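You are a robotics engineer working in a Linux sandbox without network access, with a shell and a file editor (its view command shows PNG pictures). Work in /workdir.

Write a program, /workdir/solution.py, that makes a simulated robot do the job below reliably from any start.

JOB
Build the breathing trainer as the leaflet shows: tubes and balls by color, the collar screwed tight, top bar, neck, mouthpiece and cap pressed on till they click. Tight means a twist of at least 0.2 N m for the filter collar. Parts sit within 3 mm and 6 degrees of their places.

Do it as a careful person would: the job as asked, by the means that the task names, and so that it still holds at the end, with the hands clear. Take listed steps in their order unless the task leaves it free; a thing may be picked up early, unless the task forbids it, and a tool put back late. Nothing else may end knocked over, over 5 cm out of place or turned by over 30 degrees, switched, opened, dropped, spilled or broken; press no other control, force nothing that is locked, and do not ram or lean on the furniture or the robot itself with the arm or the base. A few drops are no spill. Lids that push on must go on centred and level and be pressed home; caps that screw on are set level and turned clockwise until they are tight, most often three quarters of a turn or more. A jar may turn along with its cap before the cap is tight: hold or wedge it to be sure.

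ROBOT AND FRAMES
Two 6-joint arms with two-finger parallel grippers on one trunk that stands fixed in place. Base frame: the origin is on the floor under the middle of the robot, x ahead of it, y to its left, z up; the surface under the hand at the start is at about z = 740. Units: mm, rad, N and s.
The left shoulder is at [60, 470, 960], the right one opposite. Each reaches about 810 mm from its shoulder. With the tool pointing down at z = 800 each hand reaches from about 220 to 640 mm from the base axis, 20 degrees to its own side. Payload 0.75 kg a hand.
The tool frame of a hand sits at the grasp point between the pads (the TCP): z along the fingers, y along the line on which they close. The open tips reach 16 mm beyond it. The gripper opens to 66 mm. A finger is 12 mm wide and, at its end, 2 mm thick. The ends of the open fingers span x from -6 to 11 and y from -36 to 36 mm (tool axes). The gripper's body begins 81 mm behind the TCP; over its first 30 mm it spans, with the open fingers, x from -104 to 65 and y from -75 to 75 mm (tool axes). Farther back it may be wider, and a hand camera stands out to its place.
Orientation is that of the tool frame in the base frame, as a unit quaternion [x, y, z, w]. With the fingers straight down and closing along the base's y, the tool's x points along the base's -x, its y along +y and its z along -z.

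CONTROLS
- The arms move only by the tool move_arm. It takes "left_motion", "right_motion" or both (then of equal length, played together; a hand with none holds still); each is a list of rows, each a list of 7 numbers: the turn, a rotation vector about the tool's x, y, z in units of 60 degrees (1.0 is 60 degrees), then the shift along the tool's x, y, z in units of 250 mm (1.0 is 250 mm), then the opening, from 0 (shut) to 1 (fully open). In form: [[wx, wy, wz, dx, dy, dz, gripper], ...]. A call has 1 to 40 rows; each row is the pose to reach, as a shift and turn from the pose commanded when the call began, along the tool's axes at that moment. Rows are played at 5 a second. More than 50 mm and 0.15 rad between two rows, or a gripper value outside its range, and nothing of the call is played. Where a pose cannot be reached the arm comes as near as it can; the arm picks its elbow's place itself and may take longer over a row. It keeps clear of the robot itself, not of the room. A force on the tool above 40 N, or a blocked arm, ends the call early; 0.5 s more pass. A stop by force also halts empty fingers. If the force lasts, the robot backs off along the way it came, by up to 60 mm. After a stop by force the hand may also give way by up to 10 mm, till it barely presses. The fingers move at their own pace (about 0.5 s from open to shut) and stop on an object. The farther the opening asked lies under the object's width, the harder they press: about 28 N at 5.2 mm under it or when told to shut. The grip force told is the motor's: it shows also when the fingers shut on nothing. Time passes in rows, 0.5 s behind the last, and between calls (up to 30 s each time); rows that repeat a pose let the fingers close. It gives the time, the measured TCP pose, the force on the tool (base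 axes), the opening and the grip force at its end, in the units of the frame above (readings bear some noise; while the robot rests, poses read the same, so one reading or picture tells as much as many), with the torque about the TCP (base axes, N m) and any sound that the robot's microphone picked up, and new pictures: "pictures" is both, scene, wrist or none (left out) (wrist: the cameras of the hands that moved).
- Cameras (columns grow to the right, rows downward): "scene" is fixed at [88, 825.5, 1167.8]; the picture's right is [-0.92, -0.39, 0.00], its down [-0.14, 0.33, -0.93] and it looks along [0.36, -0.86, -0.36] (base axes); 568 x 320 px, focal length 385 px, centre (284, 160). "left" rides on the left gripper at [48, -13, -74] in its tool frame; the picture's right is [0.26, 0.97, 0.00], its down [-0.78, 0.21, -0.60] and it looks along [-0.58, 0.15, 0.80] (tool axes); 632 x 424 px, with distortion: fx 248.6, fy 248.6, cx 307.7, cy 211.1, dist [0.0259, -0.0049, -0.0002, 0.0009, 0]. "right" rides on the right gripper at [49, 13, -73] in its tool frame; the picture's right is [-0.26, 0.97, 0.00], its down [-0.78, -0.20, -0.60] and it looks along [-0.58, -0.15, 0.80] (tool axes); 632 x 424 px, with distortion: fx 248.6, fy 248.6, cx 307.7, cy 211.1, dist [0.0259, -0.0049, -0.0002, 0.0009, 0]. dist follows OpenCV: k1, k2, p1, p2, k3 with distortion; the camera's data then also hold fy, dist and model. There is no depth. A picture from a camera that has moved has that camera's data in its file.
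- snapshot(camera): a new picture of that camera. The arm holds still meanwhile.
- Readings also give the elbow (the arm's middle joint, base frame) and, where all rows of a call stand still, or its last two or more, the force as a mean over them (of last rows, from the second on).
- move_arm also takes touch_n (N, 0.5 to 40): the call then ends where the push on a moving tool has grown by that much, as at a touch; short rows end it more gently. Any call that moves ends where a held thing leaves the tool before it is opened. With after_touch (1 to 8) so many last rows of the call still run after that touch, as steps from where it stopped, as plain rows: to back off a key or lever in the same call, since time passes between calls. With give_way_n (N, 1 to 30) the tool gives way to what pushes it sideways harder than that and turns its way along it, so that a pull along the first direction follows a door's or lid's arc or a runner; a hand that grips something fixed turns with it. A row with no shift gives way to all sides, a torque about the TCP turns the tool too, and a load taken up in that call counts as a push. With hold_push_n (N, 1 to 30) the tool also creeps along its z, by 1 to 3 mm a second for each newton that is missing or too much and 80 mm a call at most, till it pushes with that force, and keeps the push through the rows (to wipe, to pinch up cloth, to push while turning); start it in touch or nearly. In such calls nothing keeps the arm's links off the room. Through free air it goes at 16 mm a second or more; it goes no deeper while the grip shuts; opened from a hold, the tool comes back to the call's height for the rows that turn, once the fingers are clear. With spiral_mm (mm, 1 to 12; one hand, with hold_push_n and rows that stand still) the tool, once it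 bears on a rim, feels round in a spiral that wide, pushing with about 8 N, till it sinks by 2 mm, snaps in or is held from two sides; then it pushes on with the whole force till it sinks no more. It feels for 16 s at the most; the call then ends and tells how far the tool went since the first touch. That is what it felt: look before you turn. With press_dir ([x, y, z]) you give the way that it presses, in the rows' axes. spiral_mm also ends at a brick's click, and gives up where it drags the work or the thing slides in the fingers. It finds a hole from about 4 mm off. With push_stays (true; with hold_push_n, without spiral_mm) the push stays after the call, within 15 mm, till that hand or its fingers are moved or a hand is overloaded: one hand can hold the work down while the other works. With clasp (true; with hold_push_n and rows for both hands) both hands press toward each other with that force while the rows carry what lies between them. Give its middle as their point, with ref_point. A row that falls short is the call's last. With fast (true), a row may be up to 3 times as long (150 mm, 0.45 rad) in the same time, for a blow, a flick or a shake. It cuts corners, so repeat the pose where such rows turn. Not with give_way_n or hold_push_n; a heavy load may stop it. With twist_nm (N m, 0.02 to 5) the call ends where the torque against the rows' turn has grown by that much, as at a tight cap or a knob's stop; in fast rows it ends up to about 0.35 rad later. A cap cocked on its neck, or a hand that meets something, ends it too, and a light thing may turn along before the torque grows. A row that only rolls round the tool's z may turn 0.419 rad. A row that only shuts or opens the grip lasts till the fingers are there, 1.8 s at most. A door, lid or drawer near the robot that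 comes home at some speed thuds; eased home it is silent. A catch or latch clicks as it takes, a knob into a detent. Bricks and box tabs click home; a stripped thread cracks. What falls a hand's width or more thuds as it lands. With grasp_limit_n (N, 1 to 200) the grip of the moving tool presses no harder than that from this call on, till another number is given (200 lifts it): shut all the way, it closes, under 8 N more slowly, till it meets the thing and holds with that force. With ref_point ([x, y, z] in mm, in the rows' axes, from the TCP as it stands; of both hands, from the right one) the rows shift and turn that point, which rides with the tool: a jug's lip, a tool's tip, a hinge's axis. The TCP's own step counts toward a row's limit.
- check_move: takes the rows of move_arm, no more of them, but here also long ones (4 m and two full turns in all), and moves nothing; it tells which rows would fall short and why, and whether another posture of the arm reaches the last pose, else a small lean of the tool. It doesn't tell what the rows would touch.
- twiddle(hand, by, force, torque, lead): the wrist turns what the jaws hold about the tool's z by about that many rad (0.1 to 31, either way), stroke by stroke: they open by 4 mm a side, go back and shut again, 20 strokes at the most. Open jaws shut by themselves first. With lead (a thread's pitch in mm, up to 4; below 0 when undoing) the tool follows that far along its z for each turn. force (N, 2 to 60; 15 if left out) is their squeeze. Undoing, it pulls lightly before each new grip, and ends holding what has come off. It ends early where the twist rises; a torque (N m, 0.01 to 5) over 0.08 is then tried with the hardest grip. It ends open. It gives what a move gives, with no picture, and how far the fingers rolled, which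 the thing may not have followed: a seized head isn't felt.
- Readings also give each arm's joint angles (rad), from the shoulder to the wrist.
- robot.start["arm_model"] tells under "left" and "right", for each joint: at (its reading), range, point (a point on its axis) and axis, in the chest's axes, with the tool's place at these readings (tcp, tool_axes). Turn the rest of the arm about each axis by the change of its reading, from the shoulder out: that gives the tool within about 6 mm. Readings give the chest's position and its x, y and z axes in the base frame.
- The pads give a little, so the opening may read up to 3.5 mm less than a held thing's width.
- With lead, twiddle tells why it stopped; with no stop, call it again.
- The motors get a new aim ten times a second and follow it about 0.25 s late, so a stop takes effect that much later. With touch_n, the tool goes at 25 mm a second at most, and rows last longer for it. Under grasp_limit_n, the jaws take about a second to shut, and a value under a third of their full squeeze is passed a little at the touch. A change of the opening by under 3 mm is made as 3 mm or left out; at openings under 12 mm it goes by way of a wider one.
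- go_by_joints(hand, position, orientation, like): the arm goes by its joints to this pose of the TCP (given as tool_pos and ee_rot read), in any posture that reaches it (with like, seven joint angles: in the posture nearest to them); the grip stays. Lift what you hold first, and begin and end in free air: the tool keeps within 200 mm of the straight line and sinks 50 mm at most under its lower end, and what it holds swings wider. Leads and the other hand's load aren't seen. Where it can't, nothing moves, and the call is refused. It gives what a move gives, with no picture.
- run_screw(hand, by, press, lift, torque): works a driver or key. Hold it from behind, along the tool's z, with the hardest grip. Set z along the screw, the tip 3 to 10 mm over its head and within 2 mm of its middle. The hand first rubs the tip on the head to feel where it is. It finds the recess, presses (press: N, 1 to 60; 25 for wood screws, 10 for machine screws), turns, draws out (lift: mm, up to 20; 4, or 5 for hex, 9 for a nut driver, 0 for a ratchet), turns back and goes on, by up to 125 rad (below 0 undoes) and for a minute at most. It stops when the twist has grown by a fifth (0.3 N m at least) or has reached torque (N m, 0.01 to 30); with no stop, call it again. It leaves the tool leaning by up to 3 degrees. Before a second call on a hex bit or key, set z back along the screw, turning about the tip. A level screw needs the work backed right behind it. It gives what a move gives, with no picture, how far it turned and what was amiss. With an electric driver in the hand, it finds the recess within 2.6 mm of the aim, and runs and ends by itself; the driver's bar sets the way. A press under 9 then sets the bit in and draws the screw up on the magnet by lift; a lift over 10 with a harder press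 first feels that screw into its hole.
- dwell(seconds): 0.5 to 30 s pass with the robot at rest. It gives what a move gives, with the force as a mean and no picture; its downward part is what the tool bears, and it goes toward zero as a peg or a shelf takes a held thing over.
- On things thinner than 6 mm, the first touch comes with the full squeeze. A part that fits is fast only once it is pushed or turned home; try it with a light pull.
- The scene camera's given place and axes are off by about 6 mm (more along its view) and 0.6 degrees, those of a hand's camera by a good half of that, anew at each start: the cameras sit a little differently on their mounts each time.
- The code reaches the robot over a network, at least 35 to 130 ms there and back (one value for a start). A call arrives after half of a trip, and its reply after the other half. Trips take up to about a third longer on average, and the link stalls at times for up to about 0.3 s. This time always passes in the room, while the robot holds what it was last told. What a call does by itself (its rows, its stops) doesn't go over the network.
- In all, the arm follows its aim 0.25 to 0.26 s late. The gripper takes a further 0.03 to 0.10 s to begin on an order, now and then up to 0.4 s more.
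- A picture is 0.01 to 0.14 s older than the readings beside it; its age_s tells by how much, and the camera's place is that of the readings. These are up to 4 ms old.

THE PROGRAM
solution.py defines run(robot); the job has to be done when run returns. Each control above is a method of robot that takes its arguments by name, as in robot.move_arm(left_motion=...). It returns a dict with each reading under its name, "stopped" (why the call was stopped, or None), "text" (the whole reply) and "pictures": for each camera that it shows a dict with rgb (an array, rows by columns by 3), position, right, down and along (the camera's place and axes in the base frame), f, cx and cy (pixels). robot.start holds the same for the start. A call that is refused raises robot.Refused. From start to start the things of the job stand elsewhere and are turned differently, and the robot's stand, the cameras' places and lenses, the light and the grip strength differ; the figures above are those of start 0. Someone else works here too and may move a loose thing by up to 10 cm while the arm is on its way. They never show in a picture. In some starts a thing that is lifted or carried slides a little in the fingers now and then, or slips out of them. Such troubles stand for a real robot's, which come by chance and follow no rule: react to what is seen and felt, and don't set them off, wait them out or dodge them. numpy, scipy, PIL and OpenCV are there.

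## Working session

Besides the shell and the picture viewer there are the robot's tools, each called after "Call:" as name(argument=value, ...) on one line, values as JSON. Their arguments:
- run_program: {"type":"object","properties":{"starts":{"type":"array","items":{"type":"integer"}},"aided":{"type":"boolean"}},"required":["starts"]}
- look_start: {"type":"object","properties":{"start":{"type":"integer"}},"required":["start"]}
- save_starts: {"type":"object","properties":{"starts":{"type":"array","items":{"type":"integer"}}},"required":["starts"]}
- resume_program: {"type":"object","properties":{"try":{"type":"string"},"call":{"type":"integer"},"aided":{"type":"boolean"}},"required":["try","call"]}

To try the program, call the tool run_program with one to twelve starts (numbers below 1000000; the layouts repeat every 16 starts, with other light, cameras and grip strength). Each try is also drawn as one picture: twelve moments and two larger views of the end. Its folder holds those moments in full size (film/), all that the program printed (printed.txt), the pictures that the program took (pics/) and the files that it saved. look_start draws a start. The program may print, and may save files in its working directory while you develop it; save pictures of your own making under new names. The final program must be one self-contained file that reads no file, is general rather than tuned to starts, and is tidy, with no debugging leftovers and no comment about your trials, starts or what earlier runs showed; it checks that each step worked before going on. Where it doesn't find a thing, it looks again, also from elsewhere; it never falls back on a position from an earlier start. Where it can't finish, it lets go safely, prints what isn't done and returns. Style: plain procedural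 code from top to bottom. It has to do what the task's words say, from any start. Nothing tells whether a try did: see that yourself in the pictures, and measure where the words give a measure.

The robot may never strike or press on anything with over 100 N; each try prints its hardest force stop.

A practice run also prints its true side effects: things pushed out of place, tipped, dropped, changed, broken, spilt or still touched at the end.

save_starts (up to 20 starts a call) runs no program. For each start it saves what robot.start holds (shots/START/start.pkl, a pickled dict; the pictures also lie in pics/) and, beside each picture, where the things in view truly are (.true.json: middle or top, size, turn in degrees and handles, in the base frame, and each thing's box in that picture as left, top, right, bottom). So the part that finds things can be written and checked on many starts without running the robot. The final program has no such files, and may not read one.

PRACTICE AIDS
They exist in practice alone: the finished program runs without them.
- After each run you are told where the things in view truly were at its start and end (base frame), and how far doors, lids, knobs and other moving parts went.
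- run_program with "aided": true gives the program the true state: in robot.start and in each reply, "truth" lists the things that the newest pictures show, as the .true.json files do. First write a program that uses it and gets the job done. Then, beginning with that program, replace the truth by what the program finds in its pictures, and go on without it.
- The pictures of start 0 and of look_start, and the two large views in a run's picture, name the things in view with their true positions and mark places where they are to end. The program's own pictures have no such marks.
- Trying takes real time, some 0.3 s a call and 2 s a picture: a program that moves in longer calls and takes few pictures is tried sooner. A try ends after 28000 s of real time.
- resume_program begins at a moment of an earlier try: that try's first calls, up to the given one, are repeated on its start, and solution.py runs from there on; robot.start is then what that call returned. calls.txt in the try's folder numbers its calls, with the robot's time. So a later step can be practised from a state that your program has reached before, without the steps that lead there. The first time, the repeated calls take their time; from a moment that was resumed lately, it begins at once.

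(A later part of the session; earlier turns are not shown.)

```bash
cd /workdir && cat src/a_geom.py src/b_arm.py
```

```text
"""Builds the breathing trainer.

The hand cameras find the parts by fitting models of them to the pictures, and views of the base
calibrate the arms. The base is set where both hands reach it; then each part is picked up, turned
upright by way of the mat where it has to be, put in its place and checked there.
Lengths are in mm, angles in rad, poses are 4 x 4 matrices in the robot's base frame.
"""
import cv2
import numpy as np
from scipy.spatial.transform import Rotation

DEG = np.pi / 180
UP = np.array([0., 0., 1.])
TABLE_Z, MAT_Z = 740., 746.

link = {}       # the robot, its last reply and the number of clicks heard
arms = {}       # for each hand: readings, command, calibration and what it holds
poses = {}      # where each thing that is not held was last seen
astray = {}     # for each thing that is lost, a point near which it was
seated = []     # the parts that are in their places on the base
sightings = []  # views of the base, for the calibration


class Trouble(Exception):
    """A step did not work."""


# ---------------------------------------------------------------- geometry

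def unit(v):
    return v / np.maximum(np.linalg.norm(v, axis=-1, keepdims=True), 1e-9)


def turn(vector):
    return Rotation.from_rotvec(vector).as_matrix()


def about(axis, angle):
    """Rotations by one or many angles about the x, y or z axis (0, 1, 2)."""
    angle = np.asarray(angle, float)
    i, j = (axis + 1) % 3, (axis + 2) % 3
    R = np.zeros(angle.shape + (3, 3))
    R[..., axis, axis] = 1
    R[..., i, i] = R[..., j, j] = np.cos(angle)
    R[..., j, i] = np.sin(angle)
    R[..., i, j] = -np.sin(angle)
    return R


def frame(point=(0, 0, 0), R=np.eye(3)):
    point = np.asarray(point, float)
    T = np.zeros(np.broadcast_shapes(point.shape[:-1], R.shape[:-2]) + (4, 4))
    T[..., :3, :3], T[..., :3, 3], T[..., 3, 3] = R, point, 1
    return T


def inv(T):
    return np.linalg.inv(T)


def place(T, points):
    return np.asarray(points, float) @ T[:3, :3].T + T[:3, 3]


def shifted(T, shift):
    return frame(T[..., :3, 3] + shift, T[..., :3, :3])


def nudged(T, step):
    """The pose after a shift (first three numbers) and a turn about its own origin (last three)."""
    return frame(T[:3, 3] + step[:3], turn(step[3:]) @ T[:3, :3])


def gap(A, B):
    """The step that takes pose B to pose A."""
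    return np.r_[A[:3, 3] - B[:3, 3], Rotation.from_matrix(A[:3, :3] @ B[:3, :3].T).as_rotvec()]


def angle_between(a, b):
    return np.arccos(np.clip(unit(a) @ unit(b), -1, 1))


def swing(a, b):
    """The least rotation that takes direction a to direction b."""
    return turn(unit(np.cross(a, b)) * angle_between(a, b))


def downward(yaw, pitch=0):
    """Tool axes with the fingers down, headed by yaw and tipped forward by pitch (degrees)."""
    return about(2, np.multiply(yaw, DEG)) @ about(1, np.pi - np.multiply(pitch, DEG))


def ramp(x, low, high):
    return np.clip((x - low) / (high - low), 0, 1)


# ---------------------------------------------------------------- the arms

SIDE = {'left': 1, 'right': -1}
UPPER_ARM, FOREARM, TOOL_LENGTH, FULL_OPENING = np.array([59.55, 0, 300]), 300., 199.75, 66.
JOINT_LOW = np.array([-2.9, -1.6, 0.6, -2.6, 0.3, -2.85])
JOINT_HIGH = np.array([2.9, 1.1, 2.9, 2.6, 2.05, 2.85])
STIFFNESS = np.array([43, 265, 227, 10.4, 37, 10.4])         # N m for each rad of lag
FRICTION = np.array([.15, .15, .37, .15, .2, .15]) * DEG     # lag that a joint needs to move ...
LOAD_FRICTION = np.array([0, .08, 0, 0, 0, 0]) * DEG         # ... and more for each N m that it bears
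SAG = np.array([0, -.15, 0, 0, 0, 0]) * DEG                  # lag at rest for each N m
FLEX = np.array([0, 0, -.17, 0, .32, 0]) * DEG               # bending behind the motor for each N m


def shoulder(hand):
    return np.array([60., 470. * SIDE[hand], 960.])


def chain(hand, q):
    """Tool pose, and a point and the axis of each joint, for one or many sets of joint angles."""
    s = -SIDE[hand]
    upper = about(2, s * q[..., 0]) @ about(1, q[..., 1])
    fore = upper @ about(1, q[..., 2])
    rolled = fore @ about(2, s * q[..., 3])
    R = rolled @ about(1, q[..., 4]) @ about(2, s * q[..., 5])
    elbow = shoulder(hand) + upper @ UPPER_ARM
    wrist = elbow + FOREARM * fore[..., 2]
    root = shoulder(hand) + 0 * elbow
    points = np.stack([root, root, elbow, wrist, wrist, wrist], -2)
    axes = np.stack([s * UP + 0 * elbow, upper[..., 1], fore[..., 1], s * fore[..., 2], rolled[..., 1],
                     s * R[..., 2]], -2)
    return frame(wrist + TOOL_LENGTH * R[..., 2], R), points, axes


def forward(hand, q):
    return chain(hand, np.asarray(q))[0]


def inverse(hand, T):
    """Joint angles for one or many tool poses, and how far they keep from their limits."""
    s = -SIDE[hand]
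    wrist = T[..., :3, 3] - TOOL_LENGTH * T[..., :3, 2] - shoulder(hand)
    length, bend = np.linalg.norm(UPPER_ARM), np.arctan2(UPPER_ARM[0], UPPER_ARM[2])
    cos = np.clip(((wrist ** 2).sum(-1) - length ** 2 - FOREARM ** 2) / (2 * length * FOREARM), -1, 1)
    fold = np.arccos(cos)
    heading = np.arctan2(wrist[..., 1], wrist[..., 0])
    lean = np.arctan2(np.hypot(wrist[..., 0], wrist[..., 1]), wrist[..., 2])
    lean -= np.arctan2(FOREARM * np.sin(fold), length + FOREARM * cos)
    M = about(1, -lean - fold) @ about(2, -heading) @ T[..., :3, :3]
    q = np.stack([s * heading, lean - bend, fold + bend, s * np.arctan2(M[..., 1, 2], M[..., 0, 2]),
                  np.arccos(np.clip(M[..., 2, 2], -1, 1)), s * np.arctan2(M[..., 2, 1], -M[..., 2, 0])], -1)
    return q, np.minimum(q - JOINT_LOW, JOINT_HIGH - q).min(-1)


def jacobian(hand, q, point):
    _, points, axes = chain(hand, q)
    return np.vstack([np.cross(axes, point - points).T, axes.T])


def weight_torque(hand, q):
    T, points, axes = chain(hand, q)
    torque = np.zeros(6)
    for joint, mass, centre in ((1, .8, .3 * points[1] + .7 * points[2]), (2, .75, .4 * points[2] + .6 * points[3]),
                                (5, .9, points[3] + 90 * T[:3, 2])):
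        moments = np.cross(centre - points, -9.81e-3 * mass * UP)
        torque[:joint + 1] += (moments * axes).sum(1)[:joint + 1]
    return torque


def true_joints(hand, reading=None):
    reading = arms[hand]['reading'] if reading is None else reading
    return reading + arms[hand]['offsets'] + FLEX * weight_torque(hand, reading)


def tool(hand, reading=None):
    return forward(hand, true_joints(hand, reading))


def take_readings(reply):
    link['reply'] = reply
    link['clicks'] += any(line.startswith('heard') and ('snap' in line or 'click' in line) for line in reply['text'].splitlines())
    for hand, arm in arms.items():
        arm['reading'] = np.delete(np.array(reply[hand + '_joint angles'], float), 2)
        arm['opening'] = reply[hand + '_opening']


def start_arms(robot):
    link.update(robot=robot, clicks=0)
    arms.update({hand: dict(offsets=np.zeros(6), mount_error=np.zeros(6), gains=np.ones(3), surveys=0, held=None,
                            grip=FULL_OPENING) for hand in SIDE})
    take_readings(robot.start)
    for hand, arm in arms.items():
        picture = robot.start['pictures'][hand]
        axes = np.array([picture['right'], picture['down'], picture['along']]).T
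        camera = frame(picture['position'], Rotation.from_matrix(axes).as_matrix())
        arm['mount'] = inv(forward(hand, arm['reading'])) @ camera
        arm['command'] = command_for(hand, true_joints(hand))


def command_for(hand, q, motion=0, load=None):
    """What the motors must be told so that the joints come to q, given the way they move and a load to exert."""
    weight = weight_torque(hand, q)
    command = q - arms[hand]['offsets'] + (SAG - FLEX) * weight
    command += (FRICTION + LOAD_FRICTION * np.abs(weight)) * np.clip(motion / (.06 * DEG), -1, 1)
    if load is not None:
        point, force = load
        command += jacobian(hand, q, point)[:3].T @ force / 1000 / STIFFNESS
    return command


def play(hand, commands, pictures='none'):
    """Plays joint commands as rows, with more rows between them where they lie far apart."""
    arm, steps = arms[hand], []
    for a, b in zip([arm['command']] + commands, commands):
        step = gap(forward(hand, b), forward(hand, a))
        count = 1 + int(max(np.linalg.norm(step[:3]) / 42, np.linalg.norm(step[3:]) / .13))
        steps += [a + (b - a) * (i + 1) / count for i in range(count)]
    while steps:
        batch, steps = steps[:38], steps[38:]
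        moves = inv(forward(hand, arm['command'])) @ forward(hand, batch)
        rows = np.c_[Rotation.from_matrix(moves[:, :3, :3]).as_rotvec() / (60 * DEG), moves[:, :3, 3] / 250,
                     np.full(len(batch), arm['grip'] / FULL_OPENING)]
        try:
            reply = link['robot'].move_arm(**{hand + '_motion': rows.tolist()}, pictures=pictures)
        except link['robot'].Refused as refusal:
            raise Trouble('a move was refused: %s' % refusal)
        take_readings(reply)
        arm['command'] = command_for(hand, true_joints(hand)) if reply['stopped'] else batch[-1]
        if reply['stopped']:
            raise Trouble('the %s arm was stopped: %s' % (hand, reply['stopped']))


def follow(hand, path):
    """Moves through a list of joint angles, leading each joint by the lag that its friction causes."""
    before = [true_joints(hand)] + path[:-1]
    commands = [command_for(hand, q, q - last) for q, last in zip(path, before)]
    play(hand, commands + [commands[-1], command_for(hand, path[-1])])


def learn_lag(hand, q):
    """After a move to q through free air, what is missing tells where the motors' aim really lies."""
    arms[hand]['command'] = arms[hand]['command'] - .45 * np.clip(q - true_joints(hand), -2 * DEG, 2 * DEG)


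def joint_path(hand, stations, pace=30):
    """Joint angles along straight lines between stations, at most pace mm apart, easing in at the end."""
    fine = np.vstack([np.linspace(a, b, 40) for a, b in zip(stations, stations[1:])])
    T = forward(hand, fine)
    turns = Rotation.from_matrix(T[1:, :3, :3] @ T[:-1, :3, :3].transpose(0, 2, 1)).magnitude()
    steps = np.maximum(np.linalg.norm(np.diff(T[:, :3, 3], axis=0), axis=1), 280 * turns)
    run = np.r_[0, np.cumsum(np.maximum(steps, 150 * np.abs(np.diff(fine, axis=0)).max(1)))]
    marks = np.linspace(0, run[-1], 2 + int(run[-1] / pace))[1:]
    marks = np.r_[marks[0] / 3, marks[:-1], run[-1] - marks[0] / 3, run[-1]]
    return list(np.stack([np.interp(marks, run, joint) for joint in fine.T], 1))


def joints_for(hand, T):
    q, margin = inverse(hand, T)
    if margin < -.17:
        raise Trouble('the %s arm does not reach' % hand)
    return q


def settle(hand, goal, within=1., point=(0, 0, 0)):
    """Corrects the joints until the given point of the tool lies where the goal has it."""
    q = joints_for(hand, goal)
    for _ in range(8):
        error = place(goal, point) - place(tool(hand), point)
        if np.linalg.norm(error * [1, 1, .6]) < within and np.linalg.norm(gap(goal, tool(hand))[3:]) < .015 * within:
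            break
        learn_lag(hand, q)
        follow(hand, [q])
    DEV['settle'].append((_, error, gap(goal, tool(hand))[3:] / DEG))  # DEV


def slide(hand, goal, pace=10):
    """Moves the tool along a straight line."""
    start = tool(hand)
    step = gap(goal, start)
    count = 1 + int(max(np.linalg.norm(step[:3]), 200 * np.linalg.norm(step[3:])) / pace)
    follow(hand, [joints_for(hand, nudged(start, step * (i + 1) / count)) for i in range(count)])


def set_grip(hand, opening):
    arms[hand]['grip'] = min(opening, FULL_OPENING)
    play(hand, [arms[hand]['command']] * 4)


def press(hand, goal, point, forces):
    """Pushes straight down at a point, with one force after the other, while the tool stays at the goal."""
    q = joints_for(hand, goal)
    play(hand, [command_for(hand, q, load=(point, -force * UP)) for force in forces])
```

```bash
cd /workdir && cat src/c_models.py src/d_vision.py
```

```text
# ---------------------------------------------------------------- the things

def box(hue, low, high, rounding=2.):
    return dict(kind='box', hue=hue, low=np.array(low, float), high=np.array(high, float), rounding=rounding)


def cylinder(hue, bottom, top, radius, bore=0., at=(0, 0)):
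    return dict(kind='cylinder', hue=hue, low=np.array([at[0] - radius, at[1] - radius, bottom], float),
                high=np.array([at[0] + radius, at[1] + radius, top], float), radius=radius, bore=bore)


def sphere(hue, radius):
    return dict(kind='sphere', hue=hue, low=np.array([-radius, -radius, 0.]),
                high=np.array([radius, radius, 2. * radius]), radius=radius, bore=0)


def spigot(hue, bottom, top):
    return [cylinder(hue, bottom, top - 2.2, 8.6), cylinder(hue, top - 2.2, top, 6.4),
            cylinder('dark', top, top + .1, 5.5)]


COLOURS = ['red', 'yellow', 'green']
RING_X = {'red': -44., 'yellow': 0., 'green': 44.}
SOCKET = (66.1, -68.2)
MODELS = {
    'base': [box('blue', (-95, -24, 3.3), (95, 24, 20)), box('blue', (42.3, -92, 3.3), (90, -15, 19)),
             box('blue', (74.3, -13, 14), (92.2, 13, 125)), box('blue', (-92.2, -13, 14), (-74.3, 13, 125)),
             cylinder('blue', 14, 35.6, 16.3, 12.8, SOCKET)],
    'top bar': [box('blue', (-93.3, -19, 7.4), (93.3, 19, 23)), box('clear', (-58, -13, 0), (58, 13, 8))],
    'filter': [cylinder('orange', 1, 4.3, 11.5), cylinder('orange', 0, 1, 10.6), cylinder('cream', 4.3, 21.7, 11.5),
               cylinder('orange', 21.7, 25, 11.5), cylinder('orange', 25, 26, 10.6)],
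    'collar': [cylinder('cream', 0, 24, 21.4)] + spigot('cream', 24, 38),
    'neck': [cylinder('cyan', 0, 15, 12.6), cylinder('cyan', 15, 60, 12)] + spigot('cyan', 60, 72),
    'mouthpiece': [cylinder('cream', 0, 20.6, 11.8)] + spigot('cream', 20.6, 35),
    'cap': [cylinder('purple', 0, 17.2, 11.9), cylinder('purple', 17.2, 19, 10.1)],
    'mat': [cylinder('cream', 6, 8.5, 10, 6.5, (-3, y)) for y in (155, 211, 267)],
    'leaflet': [box('cream', (0, -210, 0), (4, 210, 300), 0)],
}
PARTS = [colour + ' tube' for colour in COLOURS] + [colour + ' ball' for colour in COLOURS]
PARTS += ['top bar', 'filter', 'collar', 'neck', 'mouthpiece', 'cap']
SEATS = {'top bar': (0, 0, 118.3), 'filter': SOCKET + (20,), 'collar': SOCKET + (24,), 'neck': SOCKET + (49,),
         'mouthpiece': SOCKET + (109,), 'cap': SOCKET + (130,)}
for colour, ring_x in RING_X.items():
    SEATS[colour + ' tube'] = SEATS[colour + ' ball'] = (ring_x, 0, 20)
    MODELS['base'] += [cylinder(colour, 20, 29.5, 19.6, 16.6, (ring_x, 0)),
                       cylinder('dark', 20, 20.2, 4.6, 0, (ring_x, 0))]
    MODELS[colour + ' tube'] = [cylinder(colour, 74, 93.8, 15.8, 15.5), cylinder(colour, 101.5, 103.9, 15.9, 14.85),
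                                cylinder(colour, 10.7, 14.1, 15.9, 15.5), cylinder('clear', 0, 101.5, 15.4, 14.9)]
    MODELS[colour + ' ball'] = [sphere(colour, 12)]


def kind(name):
    return name.split()[-1]


def bounds(model):
    return np.min([solid['low'] for solid in model], 0), np.max([solid['high'] for solid in model], 0)


def corners(low, high):
    return np.where(np.indices((2, 2, 2)).reshape(3, -1).T[:, ::-1], high, low)


def middle(solid):
    return (solid['low'] + solid['high']) / 2


def is_round(name):
    return name not in ('base', 'top bar')


def standing(T):
    return T[2, 2] > .7


def centre(name, T):
    return place(T, np.mean(bounds(MODELS[name]), 0))


def distance(model, points):
    """How far points, given in the model's axes, lie outside it."""
    nearest = np.full(points.shape[:-1], np.inf)
    for solid in model:
        offset, half = points - middle(solid), (solid['high'] - solid['low']) / 2
        if solid['kind'] == 'sphere':
            beyond = np.linalg.norm(offset, axis=-1, keepdims=True) - half[0]
        elif solid['kind'] == 'cylinder':
            beyond = np.stack([np.hypot(offset[..., 0], offset[..., 1]), np.abs(offset[..., 2])], -1) - half[1:]
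        else:
            beyond = np.abs(offset) - half
        nearest = np.minimum(nearest, np.linalg.norm(np.maximum(beyond, 0), axis=-1) + np.minimum(beyond.max(-1), 0))
    return nearest


def row(a, b, radius, last_radius=None):
    """Spheres (centre and radius) along a line."""
    a, b = np.r_[a, radius], np.r_[b, last_radius or radius]
    return np.linspace(a, b, 2 + int(np.linalg.norm(b - a) / max(5., (a[3] + b[3]) / 2)))


def carried(T, spheres):
    """Spheres after one or many poses have moved them."""
    centres = spheres[:, :3] @ np.swapaxes(T[..., :3, :3], -1, -2) + T[..., None, :3, 3]
    return np.concatenate([centres, np.broadcast_to(spheres[:, 3:], centres.shape[:-1] + (1,))], -1)


def spheres_of(name, T):
    """Spheres that about fill the thing."""
    low, high = bounds(MODELS[name])
    if name == 'base':
        rows = [row((-84, y, 11), (84, y, 11), 11) for y in (-14, 14)] + [row((x, 0, 20), (x, 0, 115), 13) for x in (-83, 83)]
        rows += [row((x, -30, 11), (x, -82, 11), 11) for x in (53, 80)]
    elif name == 'top bar':
        rows = [row((-83, y, 11.5), (83, y, 11.5), 11.5) for y in (-8, 8)]
    elif name == 'collar':
        rows = [np.c_[about(2, np.arange(6) * 60 * DEG) @ (10, 0, 12), np.full(6, 12)], [(0, 0, 29, 9)]]
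    else:
        radius = min(high[0], high[2] / 2)
        rows = [row((0, 0, radius), (0, 0, high[2] - radius), radius)]
    return carried(T, np.vstack(rows))


def clearance(spheres, names):
    """The least distance from each set of spheres to these things."""
    flat, least = spheres.reshape(-1, 4), np.full(spheres.shape[:-1], 60.).ravel()
    for name in names:
        points, (low, high) = place(inv(poses[name]), flat[:, :3]), bounds(MODELS[name])
        near = np.flatnonzero(np.maximum(low - points, points - high).max(1) - flat[:, 3] < 30)
        least[near] = np.minimum(least[near], distance(MODELS[name], points[near]) - flat[near, 3])
    return least.reshape(spheres.shape[:-1]).min(-1)


# ---------------------------------------------------------------- pictures

HUES = ['clear', 'blue', 'red', 'yellow', 'green', 'dark', 'cream', 'purple', 'orange', 'cyan']
FINGERTIP = np.array([0, 0, 15.7])
FINGER_EDGE = np.array([(16.6, 17.8, -25), (8.5, -.1, 15.7), (-1.5, -.3, 15.7), (-21.3, 4.9, -42)])
FINGER = np.vstack([FINGER_EDGE, [(-28, 6.5, -60), (20, 5.5, -41), (21, 27, -45), (25, 8, -58), (-20, 30, -58)]])


def project(view, points):
    """Pixels of points given in the camera's axes."""
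    x, y = np.moveaxis(np.clip(points[..., :2] / np.maximum(points[..., 2:], 1), -4, 4), -1, 0)
    k1, k2, p1, p2, _ = view['dist']
    r = np.minimum(x * x + y * y, 3)
    scale = 1 + k1 * r + k2 * r * r
    return np.stack([(x * scale + 2 * p1 * x * y + p2 * (r + 2 * x * x)) * view['f'] + view['cx'],
                     (y * scale + 2 * p2 * x * y + p1 * (r + 2 * y * y)) * view['fy'] + view['cy']], -1)


def rays(view, pixels):
    points = np.ones(pixels.shape[:-1] + (3,))
    points[..., :2] = (pixels - [view['cx'], view['cy']]) / view['f']
    for _ in range(2):
        points[..., :2] -= (project(view, points) - pixels) / view['f']
    return points


def pixels_of(view, points):
    return project(view, place(inv(view['T']), points))


def on_plane(view, pixels, height):
    """Where the rays of these pixels meet a level plane."""
    directions = rays(view, np.asarray(pixels, float)) @ view['T'][:3, :3].T
    origin = view['T'][:3, 3]
    return origin + directions * (height - origin[2]) / np.minimum(directions[..., 2:], -1e-3)


def sample(image, pixels):
    pixels = pixels.astype(np.float32)
    return cv2.remap(image, pixels[..., 0], pixels[..., 1], cv2.INTER_LINEAR, borderMode=cv2.BORDER_CONSTANT)


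def hue_maps(image):
    """For each hue, how well each pixel matches it."""
    r, g, b = np.moveaxis(image, 2, 0)
    level = (r + g + b) / 3 + 10
    capped = np.minimum(level, 120)
    maps = {'blue': ramp((b - (r + g) / 2) / level, .25, .55),
            'red': ramp((r - np.maximum(g, b)) / capped, .25, .8) * ramp((r - g) / (np.abs(r - b) + 5), .6, .8),
            'yellow': ramp((np.minimum(r, 1.2 * g) - b) / capped, .35, .85) * ramp(g / (r + 5), .5, .65),
            'green': ramp((g - np.maximum(r, b)) / capped, .22, .48),
            'cream': ramp(np.minimum(r, 1.5 * b), 60, 230),
            'cyan': ramp(np.minimum(g, 1.3 * r), 90, 250) * .7 + ramp((g - r) / level, 0, .1) * ramp(r, 80, 120) * .3,
            'mat': ramp((g - r) / level, .08, .2) * ramp((g - b) / level, -.05, .03),
            'purple': ramp((np.minimum(1.2 * r, b) - g) / level, .15, .4),
            'orange': ramp((r - b) / capped, .35, .8) * ramp((g - b) / capped, .05, .2)}
    maps['green'] = np.maximum(maps['green'], ramp(g - (r + b) / 2, 15, 35) * ramp(g, 130, 170) * ramp(g - r, 5, 20))
    for hue, chroma in (('red', r - np.maximum(g, b)), ('yellow', np.minimum(r, g) - b), ('green', g - np.maximum(r, b))):
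        lines = cv2.morphologyEx(np.maximum(chroma, 0), cv2.MORPH_TOPHAT, np.ones((7, 7)))
        maps[hue] = np.maximum(maps[hue], .7 * ramp(lines, 7, 22))
    shine = ramp(cv2.morphologyEx(level, cv2.MORPH_TOPHAT, np.ones((11, 11))), 15, 40)
    maps['blue'] = np.maximum(maps['blue'], shine * cv2.dilate(maps['blue'], np.ones((9, 9))))
    maps['dark'] = ramp(-level, -90, -40) * (1 - maps['blue'])
    return {hue: np.uint8(255 * match) for hue, match in maps.items()}


def hue_at(view, hue, pixels):
    return sample(view['maps'][hue], pixels) / np.float32(255)


def mount(hand):
    return nudged(frame(FINGERTIP), arms[hand]['mount_error']) @ frame(-FINGERTIP) @ arms[hand]['mount']


def locate_camera(view):
    view['T'] = tool(view['hand'], view['reading']) @ mount(view['hand'])
    return view


def both_fingers(points, opening):
    return np.array([(points + [0, opening / 2, 0]) * [1, side, 1] for side in (1, -1)])


def mask_fingers(view):
    free = np.ones(view['rgb'].shape[:2], np.float32)
    for points in place(inv(mount(view['hand'])), both_fingers(FINGER, view['opening'])):
        cv2.fillConvexPoly(free, cv2.convexHull(project(view, points).astype(np.int32)), 0)
    view['free'] = cv2.erode(free, np.ones((7, 7)))
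    return view


def develop(view):
    """Adds to a view its hue maps, a mask of what the fingers leave free, and the camera's place."""
    gains = arms[view['hand']]['gains']
    view['image'] = cv2.GaussianBlur(np.float32(np.minimum(view['rgb'] * gains, 255 * gains.min())), (0, 0), .6)
    view['maps'] = hue_maps(view['image'])
    return locate_camera(mask_fingers(view))


def last_view(hand):
    arm = arms[hand]
    return develop(dict(link['reply']['pictures'][hand], hand=hand, reading=arm['reading'], opening=arm['opening']))


def look(hand):
    play(hand, [arms[hand]['command']], 'wrist')
    return last_view(hand)


def cast(model, origin, directions):
    """Depth and hue of the first solid that each ray meets."""
    directions = np.where(np.abs(directions) < 1e-9, 1e-9, directions)
    depth, hue = np.full(len(directions), np.inf), np.zeros(len(directions), int)

    def through(offset, radius):
        d = directions[:, :len(offset)]
        square = (d * d).sum(1)
        along = d @ offset / square
        half = along ** 2 - (offset @ offset - radius ** 2) / square
        root = np.sqrt(np.maximum(half, 0))
        return -along - root, np.where(half > 0, root - along, -np.inf)

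    for solid in model:
        offset = origin - middle(solid)
        if solid['kind'] == 'sphere':
            enter, leave = through(offset, solid['radius'])
        else:
            enter, leave = (-np.inf, np.inf) if solid['kind'] == 'box' else through(offset[:2], solid['radius'])
            for k in ((0, 1, 2) if solid['kind'] == 'box' else (2,)):
                a, b = (solid['low'][k] - origin[k]) / directions[:, k], (solid['high'][k] - origin[k]) / directions[:, k]
                enter, leave = np.maximum(enter, np.minimum(a, b)), np.minimum(leave, np.maximum(a, b))
            if solid.get('bore'):
                a, b = through(offset[:2], solid['bore'])
                enter = np.where((enter > a) & (enter < b), b, enter)
        hit = (enter < leave) & (enter > 0) & (enter < depth)
        depth[hit], hue[hit] = enter[hit], HUES.index(solid['hue'])
    return depth, hue


def cast_scene(view, scene, pixels):
    """Depth and hue at these pixels for a list of models with their poses."""
    directions = rays(view, pixels.reshape(-1, 2))
    depth, hue = np.full(len(directions), np.inf), np.zeros(len(directions), int)
    for model, T in scene:
        camera = inv(T) @ view['T']
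        low, high = bounds(model)
        turned, towards = directions @ camera[:3, :3].T, (low + high) / 2 - camera[:3, 3]
        near = np.flatnonzero(np.linalg.norm(np.cross(unit(turned), towards), axis=1) < np.linalg.norm(high - low) / 2)
        if len(near):
            d, h = cast(model, camera[:3, 3], turned[near])
            hue[near] = np.where(d < depth[near], h, hue[near])
            depth[near] = np.minimum(d, depth[near])
    return depth.reshape(pixels.shape[:-1]), hue.reshape(pixels.shape[:-1])


def outline(model, origin, step):
    """Points on the edges and limbs of the solids as seen from origin, their tangents, and shifts for rounded edges."""
    pieces, axes = [], np.eye(3)
    for solid in (s for s in model if s['hue'] != 'clear'):
        mid, half = middle(solid), (solid['high'] - solid['low']) / 2
        if solid['kind'] == 'box':
            for k in range(3):
                run = np.arange(2 + step / 2 - half[k], half[k] - 2, step)[:, None] * axes[k]
                for a, b in ((1, 1), (1, -1), (-1, 1), (-1, -1)):
                    out = a * axes[k - 1] + b * axes[k - 2]
                    normal = unit(np.cross(axes[k], mid + out * half - origin))
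                    pieces.append((mid + out * half + run, axes[k], solid['rounding'] * (normal * np.sign(normal @ out) - out)))
            continue
        towards = origin - mid
        for radius in filter(None, (solid['radius'], solid['bore'])):
            angles = np.linspace(0, 2 * np.pi, max(10, int(6.3 * radius / step)), endpoint=False)
            ring, tangents = np.moveaxis(about(2, angles), 2, 0)[:2]
            if solid['kind'] == 'sphere':
                R, k = swing(UP, towards), min(radius / np.linalg.norm(towards), 1)
                pieces.append((mid + radius * (np.sqrt(1 - k * k) * ring + k * UP) @ R.T, tangents @ R.T, 0))
                continue
            pieces += [(mid + radius * ring + end * half[2] * UP, tangents, 0) for end in ((1, -1) if half[2] > .3 else (1,))]
        k = solid['radius'] / np.hypot(*towards[:2])
        if solid['kind'] == 'cylinder' and k < 1:
            run = np.arange(step / 2 - half[2], half[2], step)[:, None] * UP
            for angle in np.arctan2(towards[1], towards[0]) + np.array([-1, 1]) * np.arccos(k):
                pieces.append((mid + solid['radius'] * about(2, angle)[:, 0] + run, UP, 0))
    return [np.vstack([piece[k] + 0 * piece[0] for piece in pieces]) for k in range(3)]


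def contour(view, model, T, others):
    """The model's visible borders between hues: points in its own axes, normals in the picture, hues on both sides."""
    seen = inv(view['T']) @ T
    origin = inv(seen)[:3, 3]
    points, tangents, shifts = outline(model, origin, max(1.2, 3.5 * np.linalg.norm(origin) / view['f']))
    depths, pixels = place(seen, points)[:, 2], project(view, place(seen, points))
    keep = (depths > 15) & (sample(view['free'], pixels[None])[0] > .99)
    points, tangents, shifts, depths, pixels = (a[keep] for a in (points, tangents, shifts, depths, pixels))
    normals = unit(project(view, place(seen, points + .1 * tangents)) - pixels)[:, ::-1] * [1, -1]
    depth, hue = cast_scene(view, [(model, T)] + others, pixels + np.multiply.outer((-.4, .4, -1.7, 1.7), normals))
    nearest = depth[:2].min(0)
    keep = (hue[0] != hue[1]) & (hue[:2] == hue[2:]).all(0) & (nearest > depths - 5) & (nearest < depths + 8)
    return (points + shifts)[keep], normals[keep], hue[:2, keep]


def find_edges(view, pixels, normals, hue, reach):
    """For each border point, the offset along its normal to the edge that suits it best, and how well it does."""
    offsets = np.arange(-reach - 2, reach + 2.1, .5)
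    lines = pixels[:, None] + offsets[:, None] * normals[:, None]
    colours = sample(view['image'], lines)
    slope = np.linalg.norm(colours[:, 5:-3] - colours[:, 3:-5], axis=2) / (colours[:, 4:-4].mean(2) / 2 + 60)
    behind = np.zeros(lines.shape[:2], np.float32)
    for hues, sign in zip(hue, (1, -1)):
        for h in np.unique(hues[hues > 0]):
            behind[hues == h] += sign * hue_at(view, HUES[h], lines[hues == h])
    suits = np.maximum(behind[:, 1:-7] - behind[:, 7:-1], 0) / np.sqrt((hue > 0).sum(0))[:, None]
    peak = np.zeros(slope.shape, bool)
    peak[:, 1:-1] = (slope[:, 1:-1] >= slope[:, :-2]) & (slope[:, 1:-1] > slope[:, 2:])
    offsets = offsets[4:-4]
    quality = peak * np.minimum(2 * suits, 1) * np.minimum(5 * slope, 1) * (sample(view['free'], lines[:, 4:-4]) > .99)
    best = np.clip((quality * (1 + suits) * (1 - .5 * (offsets / reach) ** 2)).argmax(1), 1, len(offsets) - 2)
    rows = np.arange(len(best))
    a, b, c = slope[rows, best - 1], slope[rows, best], slope[rows, best + 1]
    return offsets[best] + .25 * np.clip((c - a) / np.maximum(2 * b - a - c, 1e-6), -1, 1), quality[rows, best]


def fit(views, model, T, expected, weight, others=(), reaches=(9, 5, 3, 2.5)):
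    """Moves the model from T till its borders lie on the pictures' edges, drawn to the expected pose by weight.

    Gives the pose, the share of the borders that was found, their number of points, and the weight of the pictures."""
    score, count, evidence = 0., 0, np.zeros((6, 6))
    for reach in reaches:
        matches = []
        for view in views:
            points, normals, hue = contour(view, model, T, list(others))
            if len(points) >= 6:
                pixels = pixels_of(view, place(T, points))
                offsets, quality = find_edges(view, pixels, normals, hue, reach)
                matches.append((view, points, normals, (pixels * normals).sum(1) + offsets, quality))
        if not matches:
            return dict(T=T, score=0., count=0, evidence=np.zeros((6, 6)))
        for narrowing in (2, 3, 4, 5):
            evidence, pull, hits = np.zeros((6, 6)), weight @ gap(expected, T), []
            for view, points, normals, goals, quality in matches:
                world = place(T, points)
                seen = place(inv(view['T']), world)
                slopes = np.c_[normals, -(normals * seen[:, :2]).sum(1) / seen[:, 2]] * view['f'] / seen[:, 2:]
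                slopes = slopes @ view['T'][:3, :3].T
                slopes = np.c_[slopes, np.cross(world - T[:3, 3], slopes)]
                errors = goals - (project(view, seen) * normals).sum(1)
                trust = quality / (1 + (errors / max(.6, reach / narrowing)) ** 2) ** 2 * min(1, 150 / len(errors))
                evidence += slopes.T @ (slopes * trust[:, None])
                pull += slopes.T @ (errors * trust)
                hits += list(quality * np.exp(-(errors / 1.2) ** 2))
            T = nudged(T, np.linalg.solve(evidence + weight, pull))
        score, count = np.mean(hits), len(hits)
    return dict(T=T, score=score, count=count, evidence=evidence)


def best_shift(view, model, T, span):
    """Slides the model's image over the picture by up to span pixels; gives how well it covers its hues, and where."""
    low, high = bounds(model)
    extent = pixels_of(view, place(T, corners(low, high)))
    first, last = np.clip([extent.min(0), extent.max(0)], -30, np.array(view['free'].shape[::-1]) + 30)
    step = max(1., np.sqrt(np.prod(last - first)) / 45)
    margin = int(span / step) + 1
    grid = np.stack(np.meshgrid(*[a + step * np.arange(-margin - 3, (b - a) / step + margin + 4)
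                                  for a, b in zip(first, last)]), -1)
    hue = cast_scene(view, [(model, T)], grid[margin:-margin, margin:-margin])[1]
    rim = (cv2.dilate(np.uint8(hue > 0), np.ones((7, 7))) > 0) & (cv2.dilate(np.uint8(hue > 0), np.ones((3, 3))) == 0)
    free, cover = sample(view['free'], grid), np.zeros((2 * margin + 1,) * 2, np.float32)
    for h in np.unique(hue[hue > 0]):
        evidence = hue_at(view, HUES[h], grid) * free
        share = float(np.sqrt((hue > 0).sum() / (hue == h).sum()))
        cover += cv2.matchTemplate(evidence - .35 * free, np.float32(hue == h) * min(share, 3), cv2.TM_CCORR)
        if HUES[h] != 'dark':
            cover -= cv2.matchTemplate(evidence, np.float32(rim) * .5 / share ** 2, cv2.TM_CCORR)
    _, best, _, at = cv2.minMaxLoc(cover)
    pivot = place(T, (low + high) / 2)
    moved = on_plane(view, pixels_of(view, pivot) + (np.array(at) - margin) * step, pivot[2])
    return best * step ** 2, shifted(T, moved - pivot)
```

```bash
cd /workdir && cat src/e_calib.py src/f_find.py
```

```text
# ---------------------------------------------------------------- calibration

def spread(shift, height, tilt, yaw):
    """The weight of an expected pose that is known within these mm and degrees."""
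    return np.diag(1 / np.square([shift, shift, height, tilt * DEG, tilt * DEG, yaw * DEG]))


def both_axes(R):
    return np.kron(np.eye(2), R)


def fit_mount(hand, views):
    """Finds where the camera sits on the hand from the open fingers' edges, which stay put from view to view."""
    levels = [np.log(view['image'].mean(2) + 25) for view in views]
    edges = np.tanh(np.median([np.hypot(*np.gradient(level)) for level in levels], 0) / .05)
    points = np.vstack([np.linspace(a, b, 14)[1:-1] for a, b in zip(FINGER_EDGE, FINGER_EDGE[1:])])
    points = both_fingers(points, FULL_OPENING).reshape(-1, 3)
    grid = (np.indices((25, 25, 25)).reshape(3, -1).T - 12) * [1, 1, 2]
    for step, blur in ((.8, 1.5), (.1, 1.)):
        pixels = project(views[0], place(inv(arms[hand]['mount']), points) - step * grid[:, None])
        best = sample(cv2.GaussianBlur(edges, (0, 0), blur), pixels).mean(1).argmax()
        arms[hand]['mount'] = arms[hand]['mount'] @ frame(step * grid[best])


def balance_colours(hand, views):
    """Finds the gains that take the camera's colour cast off the grey table."""
    points = np.array([[(x, y, TABLE_Z) for x in range(220, 660, 10) for y in range(-450, 450, 10)]])
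    colours = np.vstack([sample(view['image'], pixels_of(view, points))[sample(view['free'], pixels_of(view, points)) > .99]
                         for view in views])
    levels = colours.mean(1)
    grey = colours[(levels > np.median(levels)) & (colours.max(1) < 245) & (np.ptp(colours, axis=1) < .35 * levels)]
    if len(grey) > 200:
        arms[hand]['gains'] = arms[hand]['gains'] / np.median(grey / grey.mean(1, keepdims=True), 0)


def note_base(view, found, moved):
    """Keeps a view of the base and calibrates anew. Views with no move of the base between them share a stay."""
    axes = both_axes(view['T'][:3, :3])
    doubt = 2 * np.linalg.inv(found['evidence'] + spread(100, 100, 60, 60)) + np.linalg.inv(spread(.4, .4, .15, .15))
    stay = dict(T=found['T']) if moved or not sightings else sightings[-1]['stay']
    sightings.append(dict(hand=view['hand'], reading=view['reading'], seen=inv(view['T']) @ found['T'],
                          weight=axes.T @ np.linalg.inv(doubt) @ axes, stay=stay))
    calibrate()
    locate_camera(view)


def calibrate():
    """Finds the joints' offsets and the cameras' places with which all views of the base agree."""
    stays = list({id(s['stay']): s['stay'] for s in sightings}.values())
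    known = 1 / np.square([3 * DEG] * 6 + [.3] * 3 + [.35 * DEG] * 3)
    for tolerance in (1e4, 300, 40, 12, 12):
        size = 24 + 6 * len(stays)
        normal, pull = np.zeros((size, size)), np.zeros(size)
        normal[:24, :24] = np.diag(np.tile(known, 2))
        pull[:24] = -np.concatenate([known * np.r_[arm['offsets'], arm['mount_error']] for arm in arms.values()])
        for k, stay in enumerate(stays):
            expected, weight = resting('base', stay['T'])
            own = slice(24 + 6 * k, 30 + 6 * k)
            normal[own, own], pull[own] = weight, weight @ gap(expected, stay['T'])
        for s in sightings:
            hand, k = s['hand'], [id(stay) for stay in stays].index(id(s['stay']))
            q = true_joints(hand, s['reading'])
            R, camera = forward(hand, q)[:3, :3], forward(hand, q) @ mount(hand)
            T = camera @ s['seen']
            slopes, first = np.zeros((6, size)), 12 * list(arms).index(hand)
            slopes[:, first:first + 6] = jacobian(hand, q, T[:3, 3])
            slopes[:, first + 6:first + 12] = both_axes(R)
            slopes[:3, first + 9:first + 12] = np.cross(R.T, T[:3, 3] - place(forward(hand, q), FINGERTIP)).T
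            slopes[:, 24 + 6 * k:30 + 6 * k] = -np.eye(6)
            weight = both_axes(camera[:3, :3]) @ s['weight'] @ both_axes(camera[:3, :3]).T
            error = gap(s['stay']['T'], T)
            s['misfit'] = error @ weight @ error
            weight = weight / (1 + s['misfit'] / tolerance)
            normal += slopes.T @ weight @ slopes
            pull += slopes.T @ weight @ error
        step = np.linalg.solve(normal, pull)
        for k, arm in enumerate(arms.values()):
            arm['offsets'] = arm['offsets'] + step[12 * k:12 * k + 6]
            arm['mount_error'] = arm['mount_error'] + step[12 * k + 6:12 * k + 12]
        for k, stay in enumerate(stays):
            stay['T'] = nudged(stay['T'], step[24 + 6 * k:30 + 6 * k])


# ---------------------------------------------------------------- finding things

PLAIN_SCORE = .22   # the share of borders that a model finds by chance
MAT_HALF, PLAN_CORNER, LEAFLET_LEAN = np.array([125., 310.]), np.array([160., -560.]), 30 * DEG


def inside_mat(points):
    """How far the points lie inside the mat's edge."""
    if 'mat' not in poses:
        return np.zeros(np.shape(points)[:-1])
    return (MAT_HALF - np.abs(place(inv(poses['mat']), points)[..., :2])).min(-1)


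def footprint(name, T):
    """Points on which the thing rests."""
    low, high = bounds(MODELS[name])
    if name == 'base':
        return place(T, [(-88, -20, 0), (-88, 20, 0), (88, 20, 0), (86, -88, 0), (46, -88, 0)])
    if abs(T[2, 2]) < .7:
        return place(T, [(0, 0, 0), (0, 0, high[2])]) - high[0] * UP
    return place(T, np.array([(1, 0, 0), (-1, 0, 0), (0, 1, 0), (0, -1, 0)]) * high) - high[2] * (T[2, 2] < 0) * UP


def on_level(name, T, margin):
    """Whether the thing rests wholly on the mat or wholly beside it."""
    inside = inside_mat(footprint(name, T))
    return inside.min() > margin or inside.max() < -margin


def resting(name, T):
    """The nearest pose in which the thing rests on the mat or the table, and the weight of that expectation."""
    axis, pivot = T[:3, 2], centre(name, T)
    level = unit(axis * [1, 1, 0]) if is_round(name) and abs(axis[2]) < .7 else UP * np.sign(axis[2])
    T = frame(R=swing(axis, level) @ T[:3, :3])
    T = shifted(T, pivot - centre(name, T))
    feet = footprint(name, T)
    floor = TABLE_Z + (MAT_Z - TABLE_Z) * ramp(inside_mat(feet), -4, 4).mean()
    flat = on_level(name, T, 6)
    if name == 'base':
        weight = spread(80, .6, .25, 40) if flat else spread(80, 2, 1.5, 40)
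    elif 'ball' in name:
        weight = spread(40, 2.5, .1, .1)
    else:
        weight = spread(40, 2, 2, 30) if flat else spread(40, 3, 7, 30)
    return shifted(T, (floor - feet[:, 2].mean()) * UP), weight


def unsunk(name, T):
    """The pose, lifted if it would have the thing sunk into the mat or the table."""
    depth = centre(name, resting(name, T)[0])[2] - centre(name, T)[2] - (1.5 if on_level(name, T, 6) else 5)
    return shifted(T, max(depth, 0) * UP)


def overhead(views, hue, height):
    """How well a level plane matches a hue on average (2 mm cells from PLAN_CORNER on), and where it is seen at all."""
    points = np.dstack([np.moveaxis(np.indices((350, 560)), 0, -1) * 2 + PLAN_CORNER, np.full((350, 560), height)])
    total = seen = 0
    for view in views:
        ahead = place(inv(view['T']), points)
        pixels = project(view, ahead)
        free = sample(view['free'], pixels) * (ahead[..., 2] > 30)
        total, seen = total + free * hue_at(view, hue, pixels), seen + free
    return total / np.maximum(seen, .01), seen > .5, points


def best_rectangle(evidence, half, allowed=1, apron=0):
    """The pose on the plan of the rectangle that holds the most evidence, with the least in an apron before it."""
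    cells, trials = np.moveaxis(np.indices((351, 351)), 0, -1) * 2. - 350, []
    evidence = np.pad(np.float32(evidence), 175)
    for R in about(2, np.arange(-14, 15) * DEG):
        x, y = np.moveaxis(cells @ R[:2, :2], -1, 0)
        shape = (np.abs(y) < half[1]) * (1. * (np.abs(x) < half[0]) - (x < -half[0]) * (x > -half[0] - apron))
        _, best, _, at = cv2.minMaxLoc(cv2.matchTemplate(evidence, np.float32(shape), cv2.TM_CCORR) * allowed)
        trials.append((best / (shape > 0).sum(), frame(np.r_[PLAN_CORNER + 2 * np.array(at[::-1]), TABLE_Z], R)))
    return max(trials, key=lambda trial: trial[0])


def find_mat(views):
    """Finds the mat, and the foot of the leaflet that stands behind it."""
    match, seen, _ = overhead(views, 'mat', MAT_Z)
    score, poses['mat'] = best_rectangle(np.clip(match - .4, -.3, .3) * seen, MAT_HALF)
    if score < .04:
        raise Trouble('the mat is not in sight')
    match, seen, points = overhead(views, 'cream', TABLE_Z)
    x, y, _ = np.moveaxis(place(inv(poses['mat']), points), -1, 0)
    score, T = best_rectangle(match * seen, (8, 210), (x > MAT_HALF[0] + 40) & (np.abs(y) < 100), 16)
    DEV['leaflet'] = score  # DEV
    poses['leaflet'] = T @ frame((-8, 0, 0), about(1, LEAFLET_LEAN))


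def taken(view, names):
    """A mask of the picture's parts that show these things."""
    mask = np.zeros(view['free'].shape, np.uint8)
    for name in names:
        for solid in MODELS[name]:
            points = corners(solid['low'] - 2, solid['high'] + 2)
            ahead = place(inv(view['T']) @ poses[name], np.linspace(points[:4], points[4:], 12).reshape(-1, 3))
            if solid['hue'] != 'clear' and (ahead[:, 2] > 20).any():
                cv2.fillConvexPoly(mask, cv2.convexHull(project(view, ahead[ahead[:, 2] > 20]).astype(np.int32)), 1)
    return mask


def spots(view, hue, least, most, known=()):
    """The middle pixels of the patches of a hue whose area on the table lies within bounds (mm2), clearest first."""
    match, found = view['maps'][hue] / 255 * view['free'] * (1 - taken(view, known)), []
    for threshold in (.45, .6, .75, .92):
        mask = cv2.morphologyEx(np.uint8(match > threshold), cv2.MORPH_CLOSE, np.ones((3, 3)))
        _, labels, stats, middles = cv2.connectedComponentsWithStats(cv2.morphologyEx(mask, cv2.MORPH_OPEN, np.ones((2, 2))))
        points = on_plane(view, middles, MAT_Z + 25)
        seen = place(inv(view['T']), points)
        areas = stats[:, 4] * (seen[:, 2] / view['f']) ** 2 * unit(seen)[:, 2]
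        for i in np.flatnonzero((areas > least) & (areas < most) & (np.abs(points[:, :2] - (520, 0)) < (380, 600)).all(1)):
            x, y, width, height = stats[i, :4]
            window = np.s_[max(y - 5, 0):y + height + 5, max(x - 5, 0):x + width + 5]
            patch, values = labels[window] == i, view['maps'][hue][window] / 255
            rim = (cv2.dilate(np.uint8(patch), np.ones((9, 9))) > 0) & ~patch
            if i and rim.any():
                found.append(((values[patch].mean() - np.percentile(values[rim], 70)) * min(areas[i], most / 6) ** .5, middles[i]))
    pixels = []
    for _, pixel in sorted(found, key=lambda f: -f[0]):
        if all(np.linalg.norm(pixel - other) > 12 for other in pixels):
            pixels.append(pixel)
    return pixels


def on_table(point):
    x, y, _ = place(inv(poses['leaflet']), point)
    return 170 < point[0] < 780 and abs(point[1]) < 560 and (x < 0 or abs(y) > 210)


def merit(found):
    return found['score'] * min(found['count'] / 30, 1)


def base_merit(found):
    return (found['score'] - PLAIN_SCORE) * min(found['count'], 350) ** .5


def find_base(view, model):
    """Looks for the base all over one picture."""
    trials = []
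    for pixel in spots(view, 'blue', 1500, 60000)[:2]:
        point = on_plane(view, pixel, MAT_Z + 30)
        for R in about(2, np.arange(0, 360, 15) * DEG):
            trials.append(best_shift(view, model, frame(point - R @ [20, -12, 30], R), 45))
    trials = [T for _, T in sorted(trials, key=lambda t: -t[0])[:2]]
    trials = [best_shift(view, model, T, 12)[1] for T in trials + [T @ frame(R=about(2, np.pi)) for T in trials]]
    return [fit([view], model, T, T, spread(30, 20, 5, 15), reaches=(12, 8, 5, 3, 2.5)) for T in trials]


def refind_base(view, model, T, span):
    """Looks for the base near a pose."""
    trials = [best_shift(view, model, nudged(T, np.r_[np.zeros(5), yaw * DEG]), span) for yaw in (-6, 0, 6)]
    trials = [T, max(trials, key=lambda t: t[0])[1]]
    return max((fit([view], model, T, T, spread(30, 20, 5, 15), reaches=(12, 8, 5, 3, 2.5)) for T in trials), key=base_merit)


def attitudes(name):
    """The ways in which the thing may rest."""
    if name == 'top bar':
        return list(about(2, np.arange(0, 180, 10) * DEG))
    lying = list(about(2, np.arange(0, 180 if name == 'filter' else 360, 15) * DEG) @ about(1, np.pi / 2))
    return [np.eye(3)] + lying * ('ball' not in name)


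def anchor_of(name):
    """The middle of the thing's main patch of colour."""
    return middle(MODELS[name][0]) if kind(name) == 'tube' else np.mean(bounds(MODELS[name]), 0)


def match_spot(view, name, pixel):
    """Fits the thing, resting in the ways that suit best, to the patch around a pixel."""
    model, anchor, trials = MODELS[name], anchor_of(name), []
    for R in attitudes(name):
        height = place(resting(name, frame(on_plane(view, pixel, MAT_Z), R))[0], anchor)[2]
        T = resting(name, frame(on_plane(view, pixel, height) - R @ anchor, R))[0]
        if on_table(centre(name, T)):
            trials.append(best_shift(view, model, T, 14))
    trials.sort(key=lambda trial: -trial[0] - 1e6 * standing(trial[1]))
    return [fit([view], model, T, *resting(name, T), reaches=(6, 4, 2.5)) for _, T in trials[:4]]


def scene_without(*names):
    return [(MODELS[name], T) for name, T in poses.items() if name not in names and name in PARTS + ['base']]


def support(views, name, T):
    """The mean score of a pose in the three views that suit it best, and the pose that the views agree on."""
    expected, weight = resting(name, T)
    scores, pull = [PLAIN_SCORE] * 3, weight @ gap(expected, T)
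    for view in views:
        found = fit([view], MODELS[name], T, T, spread(3, 2, 2, 4), scene_without(name), reaches=(5, 2.5))
        scores.append(found['score'] * min(found['count'] / 20, 1))
        if scores[-1] > PLAIN_SCORE + .1:
            trust = np.linalg.inv(np.linalg.inv(found['evidence'] + spread(50, 50, 50, 50)) + np.linalg.inv(spread(2, 2, 2, 2)))
            weight, pull = weight + trust, pull + trust @ gap(found['T'], T)
    return np.sort(scores)[-min(3, len(views)):].mean(), nudged(T, np.linalg.solve(weight, pull))


def candidates(name, views):
    """Looks for a loose thing all over these views; gives the likeliest poses with their scores."""
    model, fits = MODELS[name], []
    low, high = bounds(model)
    size = np.prod(np.sort(high - low)[1:])
    unmasked = [name] + ['leaflet'] * (kind(name) == 'tube') + ['mat'] * (model[0]['hue'] not in ('cream', 'cyan'))
    patches = [(view, pixel) for view in views
               for pixel in spots(view, model[0]['hue'], size / 40, size * 3, [n for n in poses if n not in unmasked])[:4]]
    patches.sort(key=lambda p: np.linalg.norm(on_plane(*p, MAT_Z + 25) - p[0]['T'][:3, 3]) - 3 * min(p[1][1], 30))
    matched = np.zeros((0, 3))
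    for view, pixel in patches:
        if (np.linalg.norm(pixels_of(view, matched) - pixel, axis=1) < 12).sum() < 3:
            found = match_spot(view, name, pixel)
            fits += found
            matched = np.vstack([matched] + [place(max(found, key=merit)['T'], anchor_of(name))] if found else [matched])
    tried = []
    for found in sorted(fits, key=merit, reverse=True):
        gaps = [(np.linalg.norm(centre(name, found['T']) - centre(name, T)), angle_between(found['T'][:3, 2], T[:3, 2]))
                for T in tried if standing(T) == standing(found['T'])]
        if found['score'] > PLAIN_SCORE and sum(d < 30 for d, _ in gaps) < 2 and all(d > 6 or a > .15 for d, a in gaps):
            tried.append(found['T'])
    fallen = .1 * (name in ('collar', 'cap'))
    return [(score - fallen * (not standing(T)), name, T) for score, T in (support(views, name, T) for T in tried[:12])]


def search(names, views):
    """Finds loose things in these views. Where two fit the same patch, the better fit has it. Gives the best score."""
    best = 0
    for name in names:
        poses.pop(name, None)
    for score, name, T in sorted((c for name in names for c in candidates(name, views)), key=lambda c: -c[0]):
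        if name not in poses and score > PLAIN_SCORE + .12 and clearance(spheres_of(name, T), list(poses)) > -7:
            poses[name], best = unsunk(name, T), max(best, score)
            DEV.setdefault('score', {})[name] = score  # DEV
    return best
```

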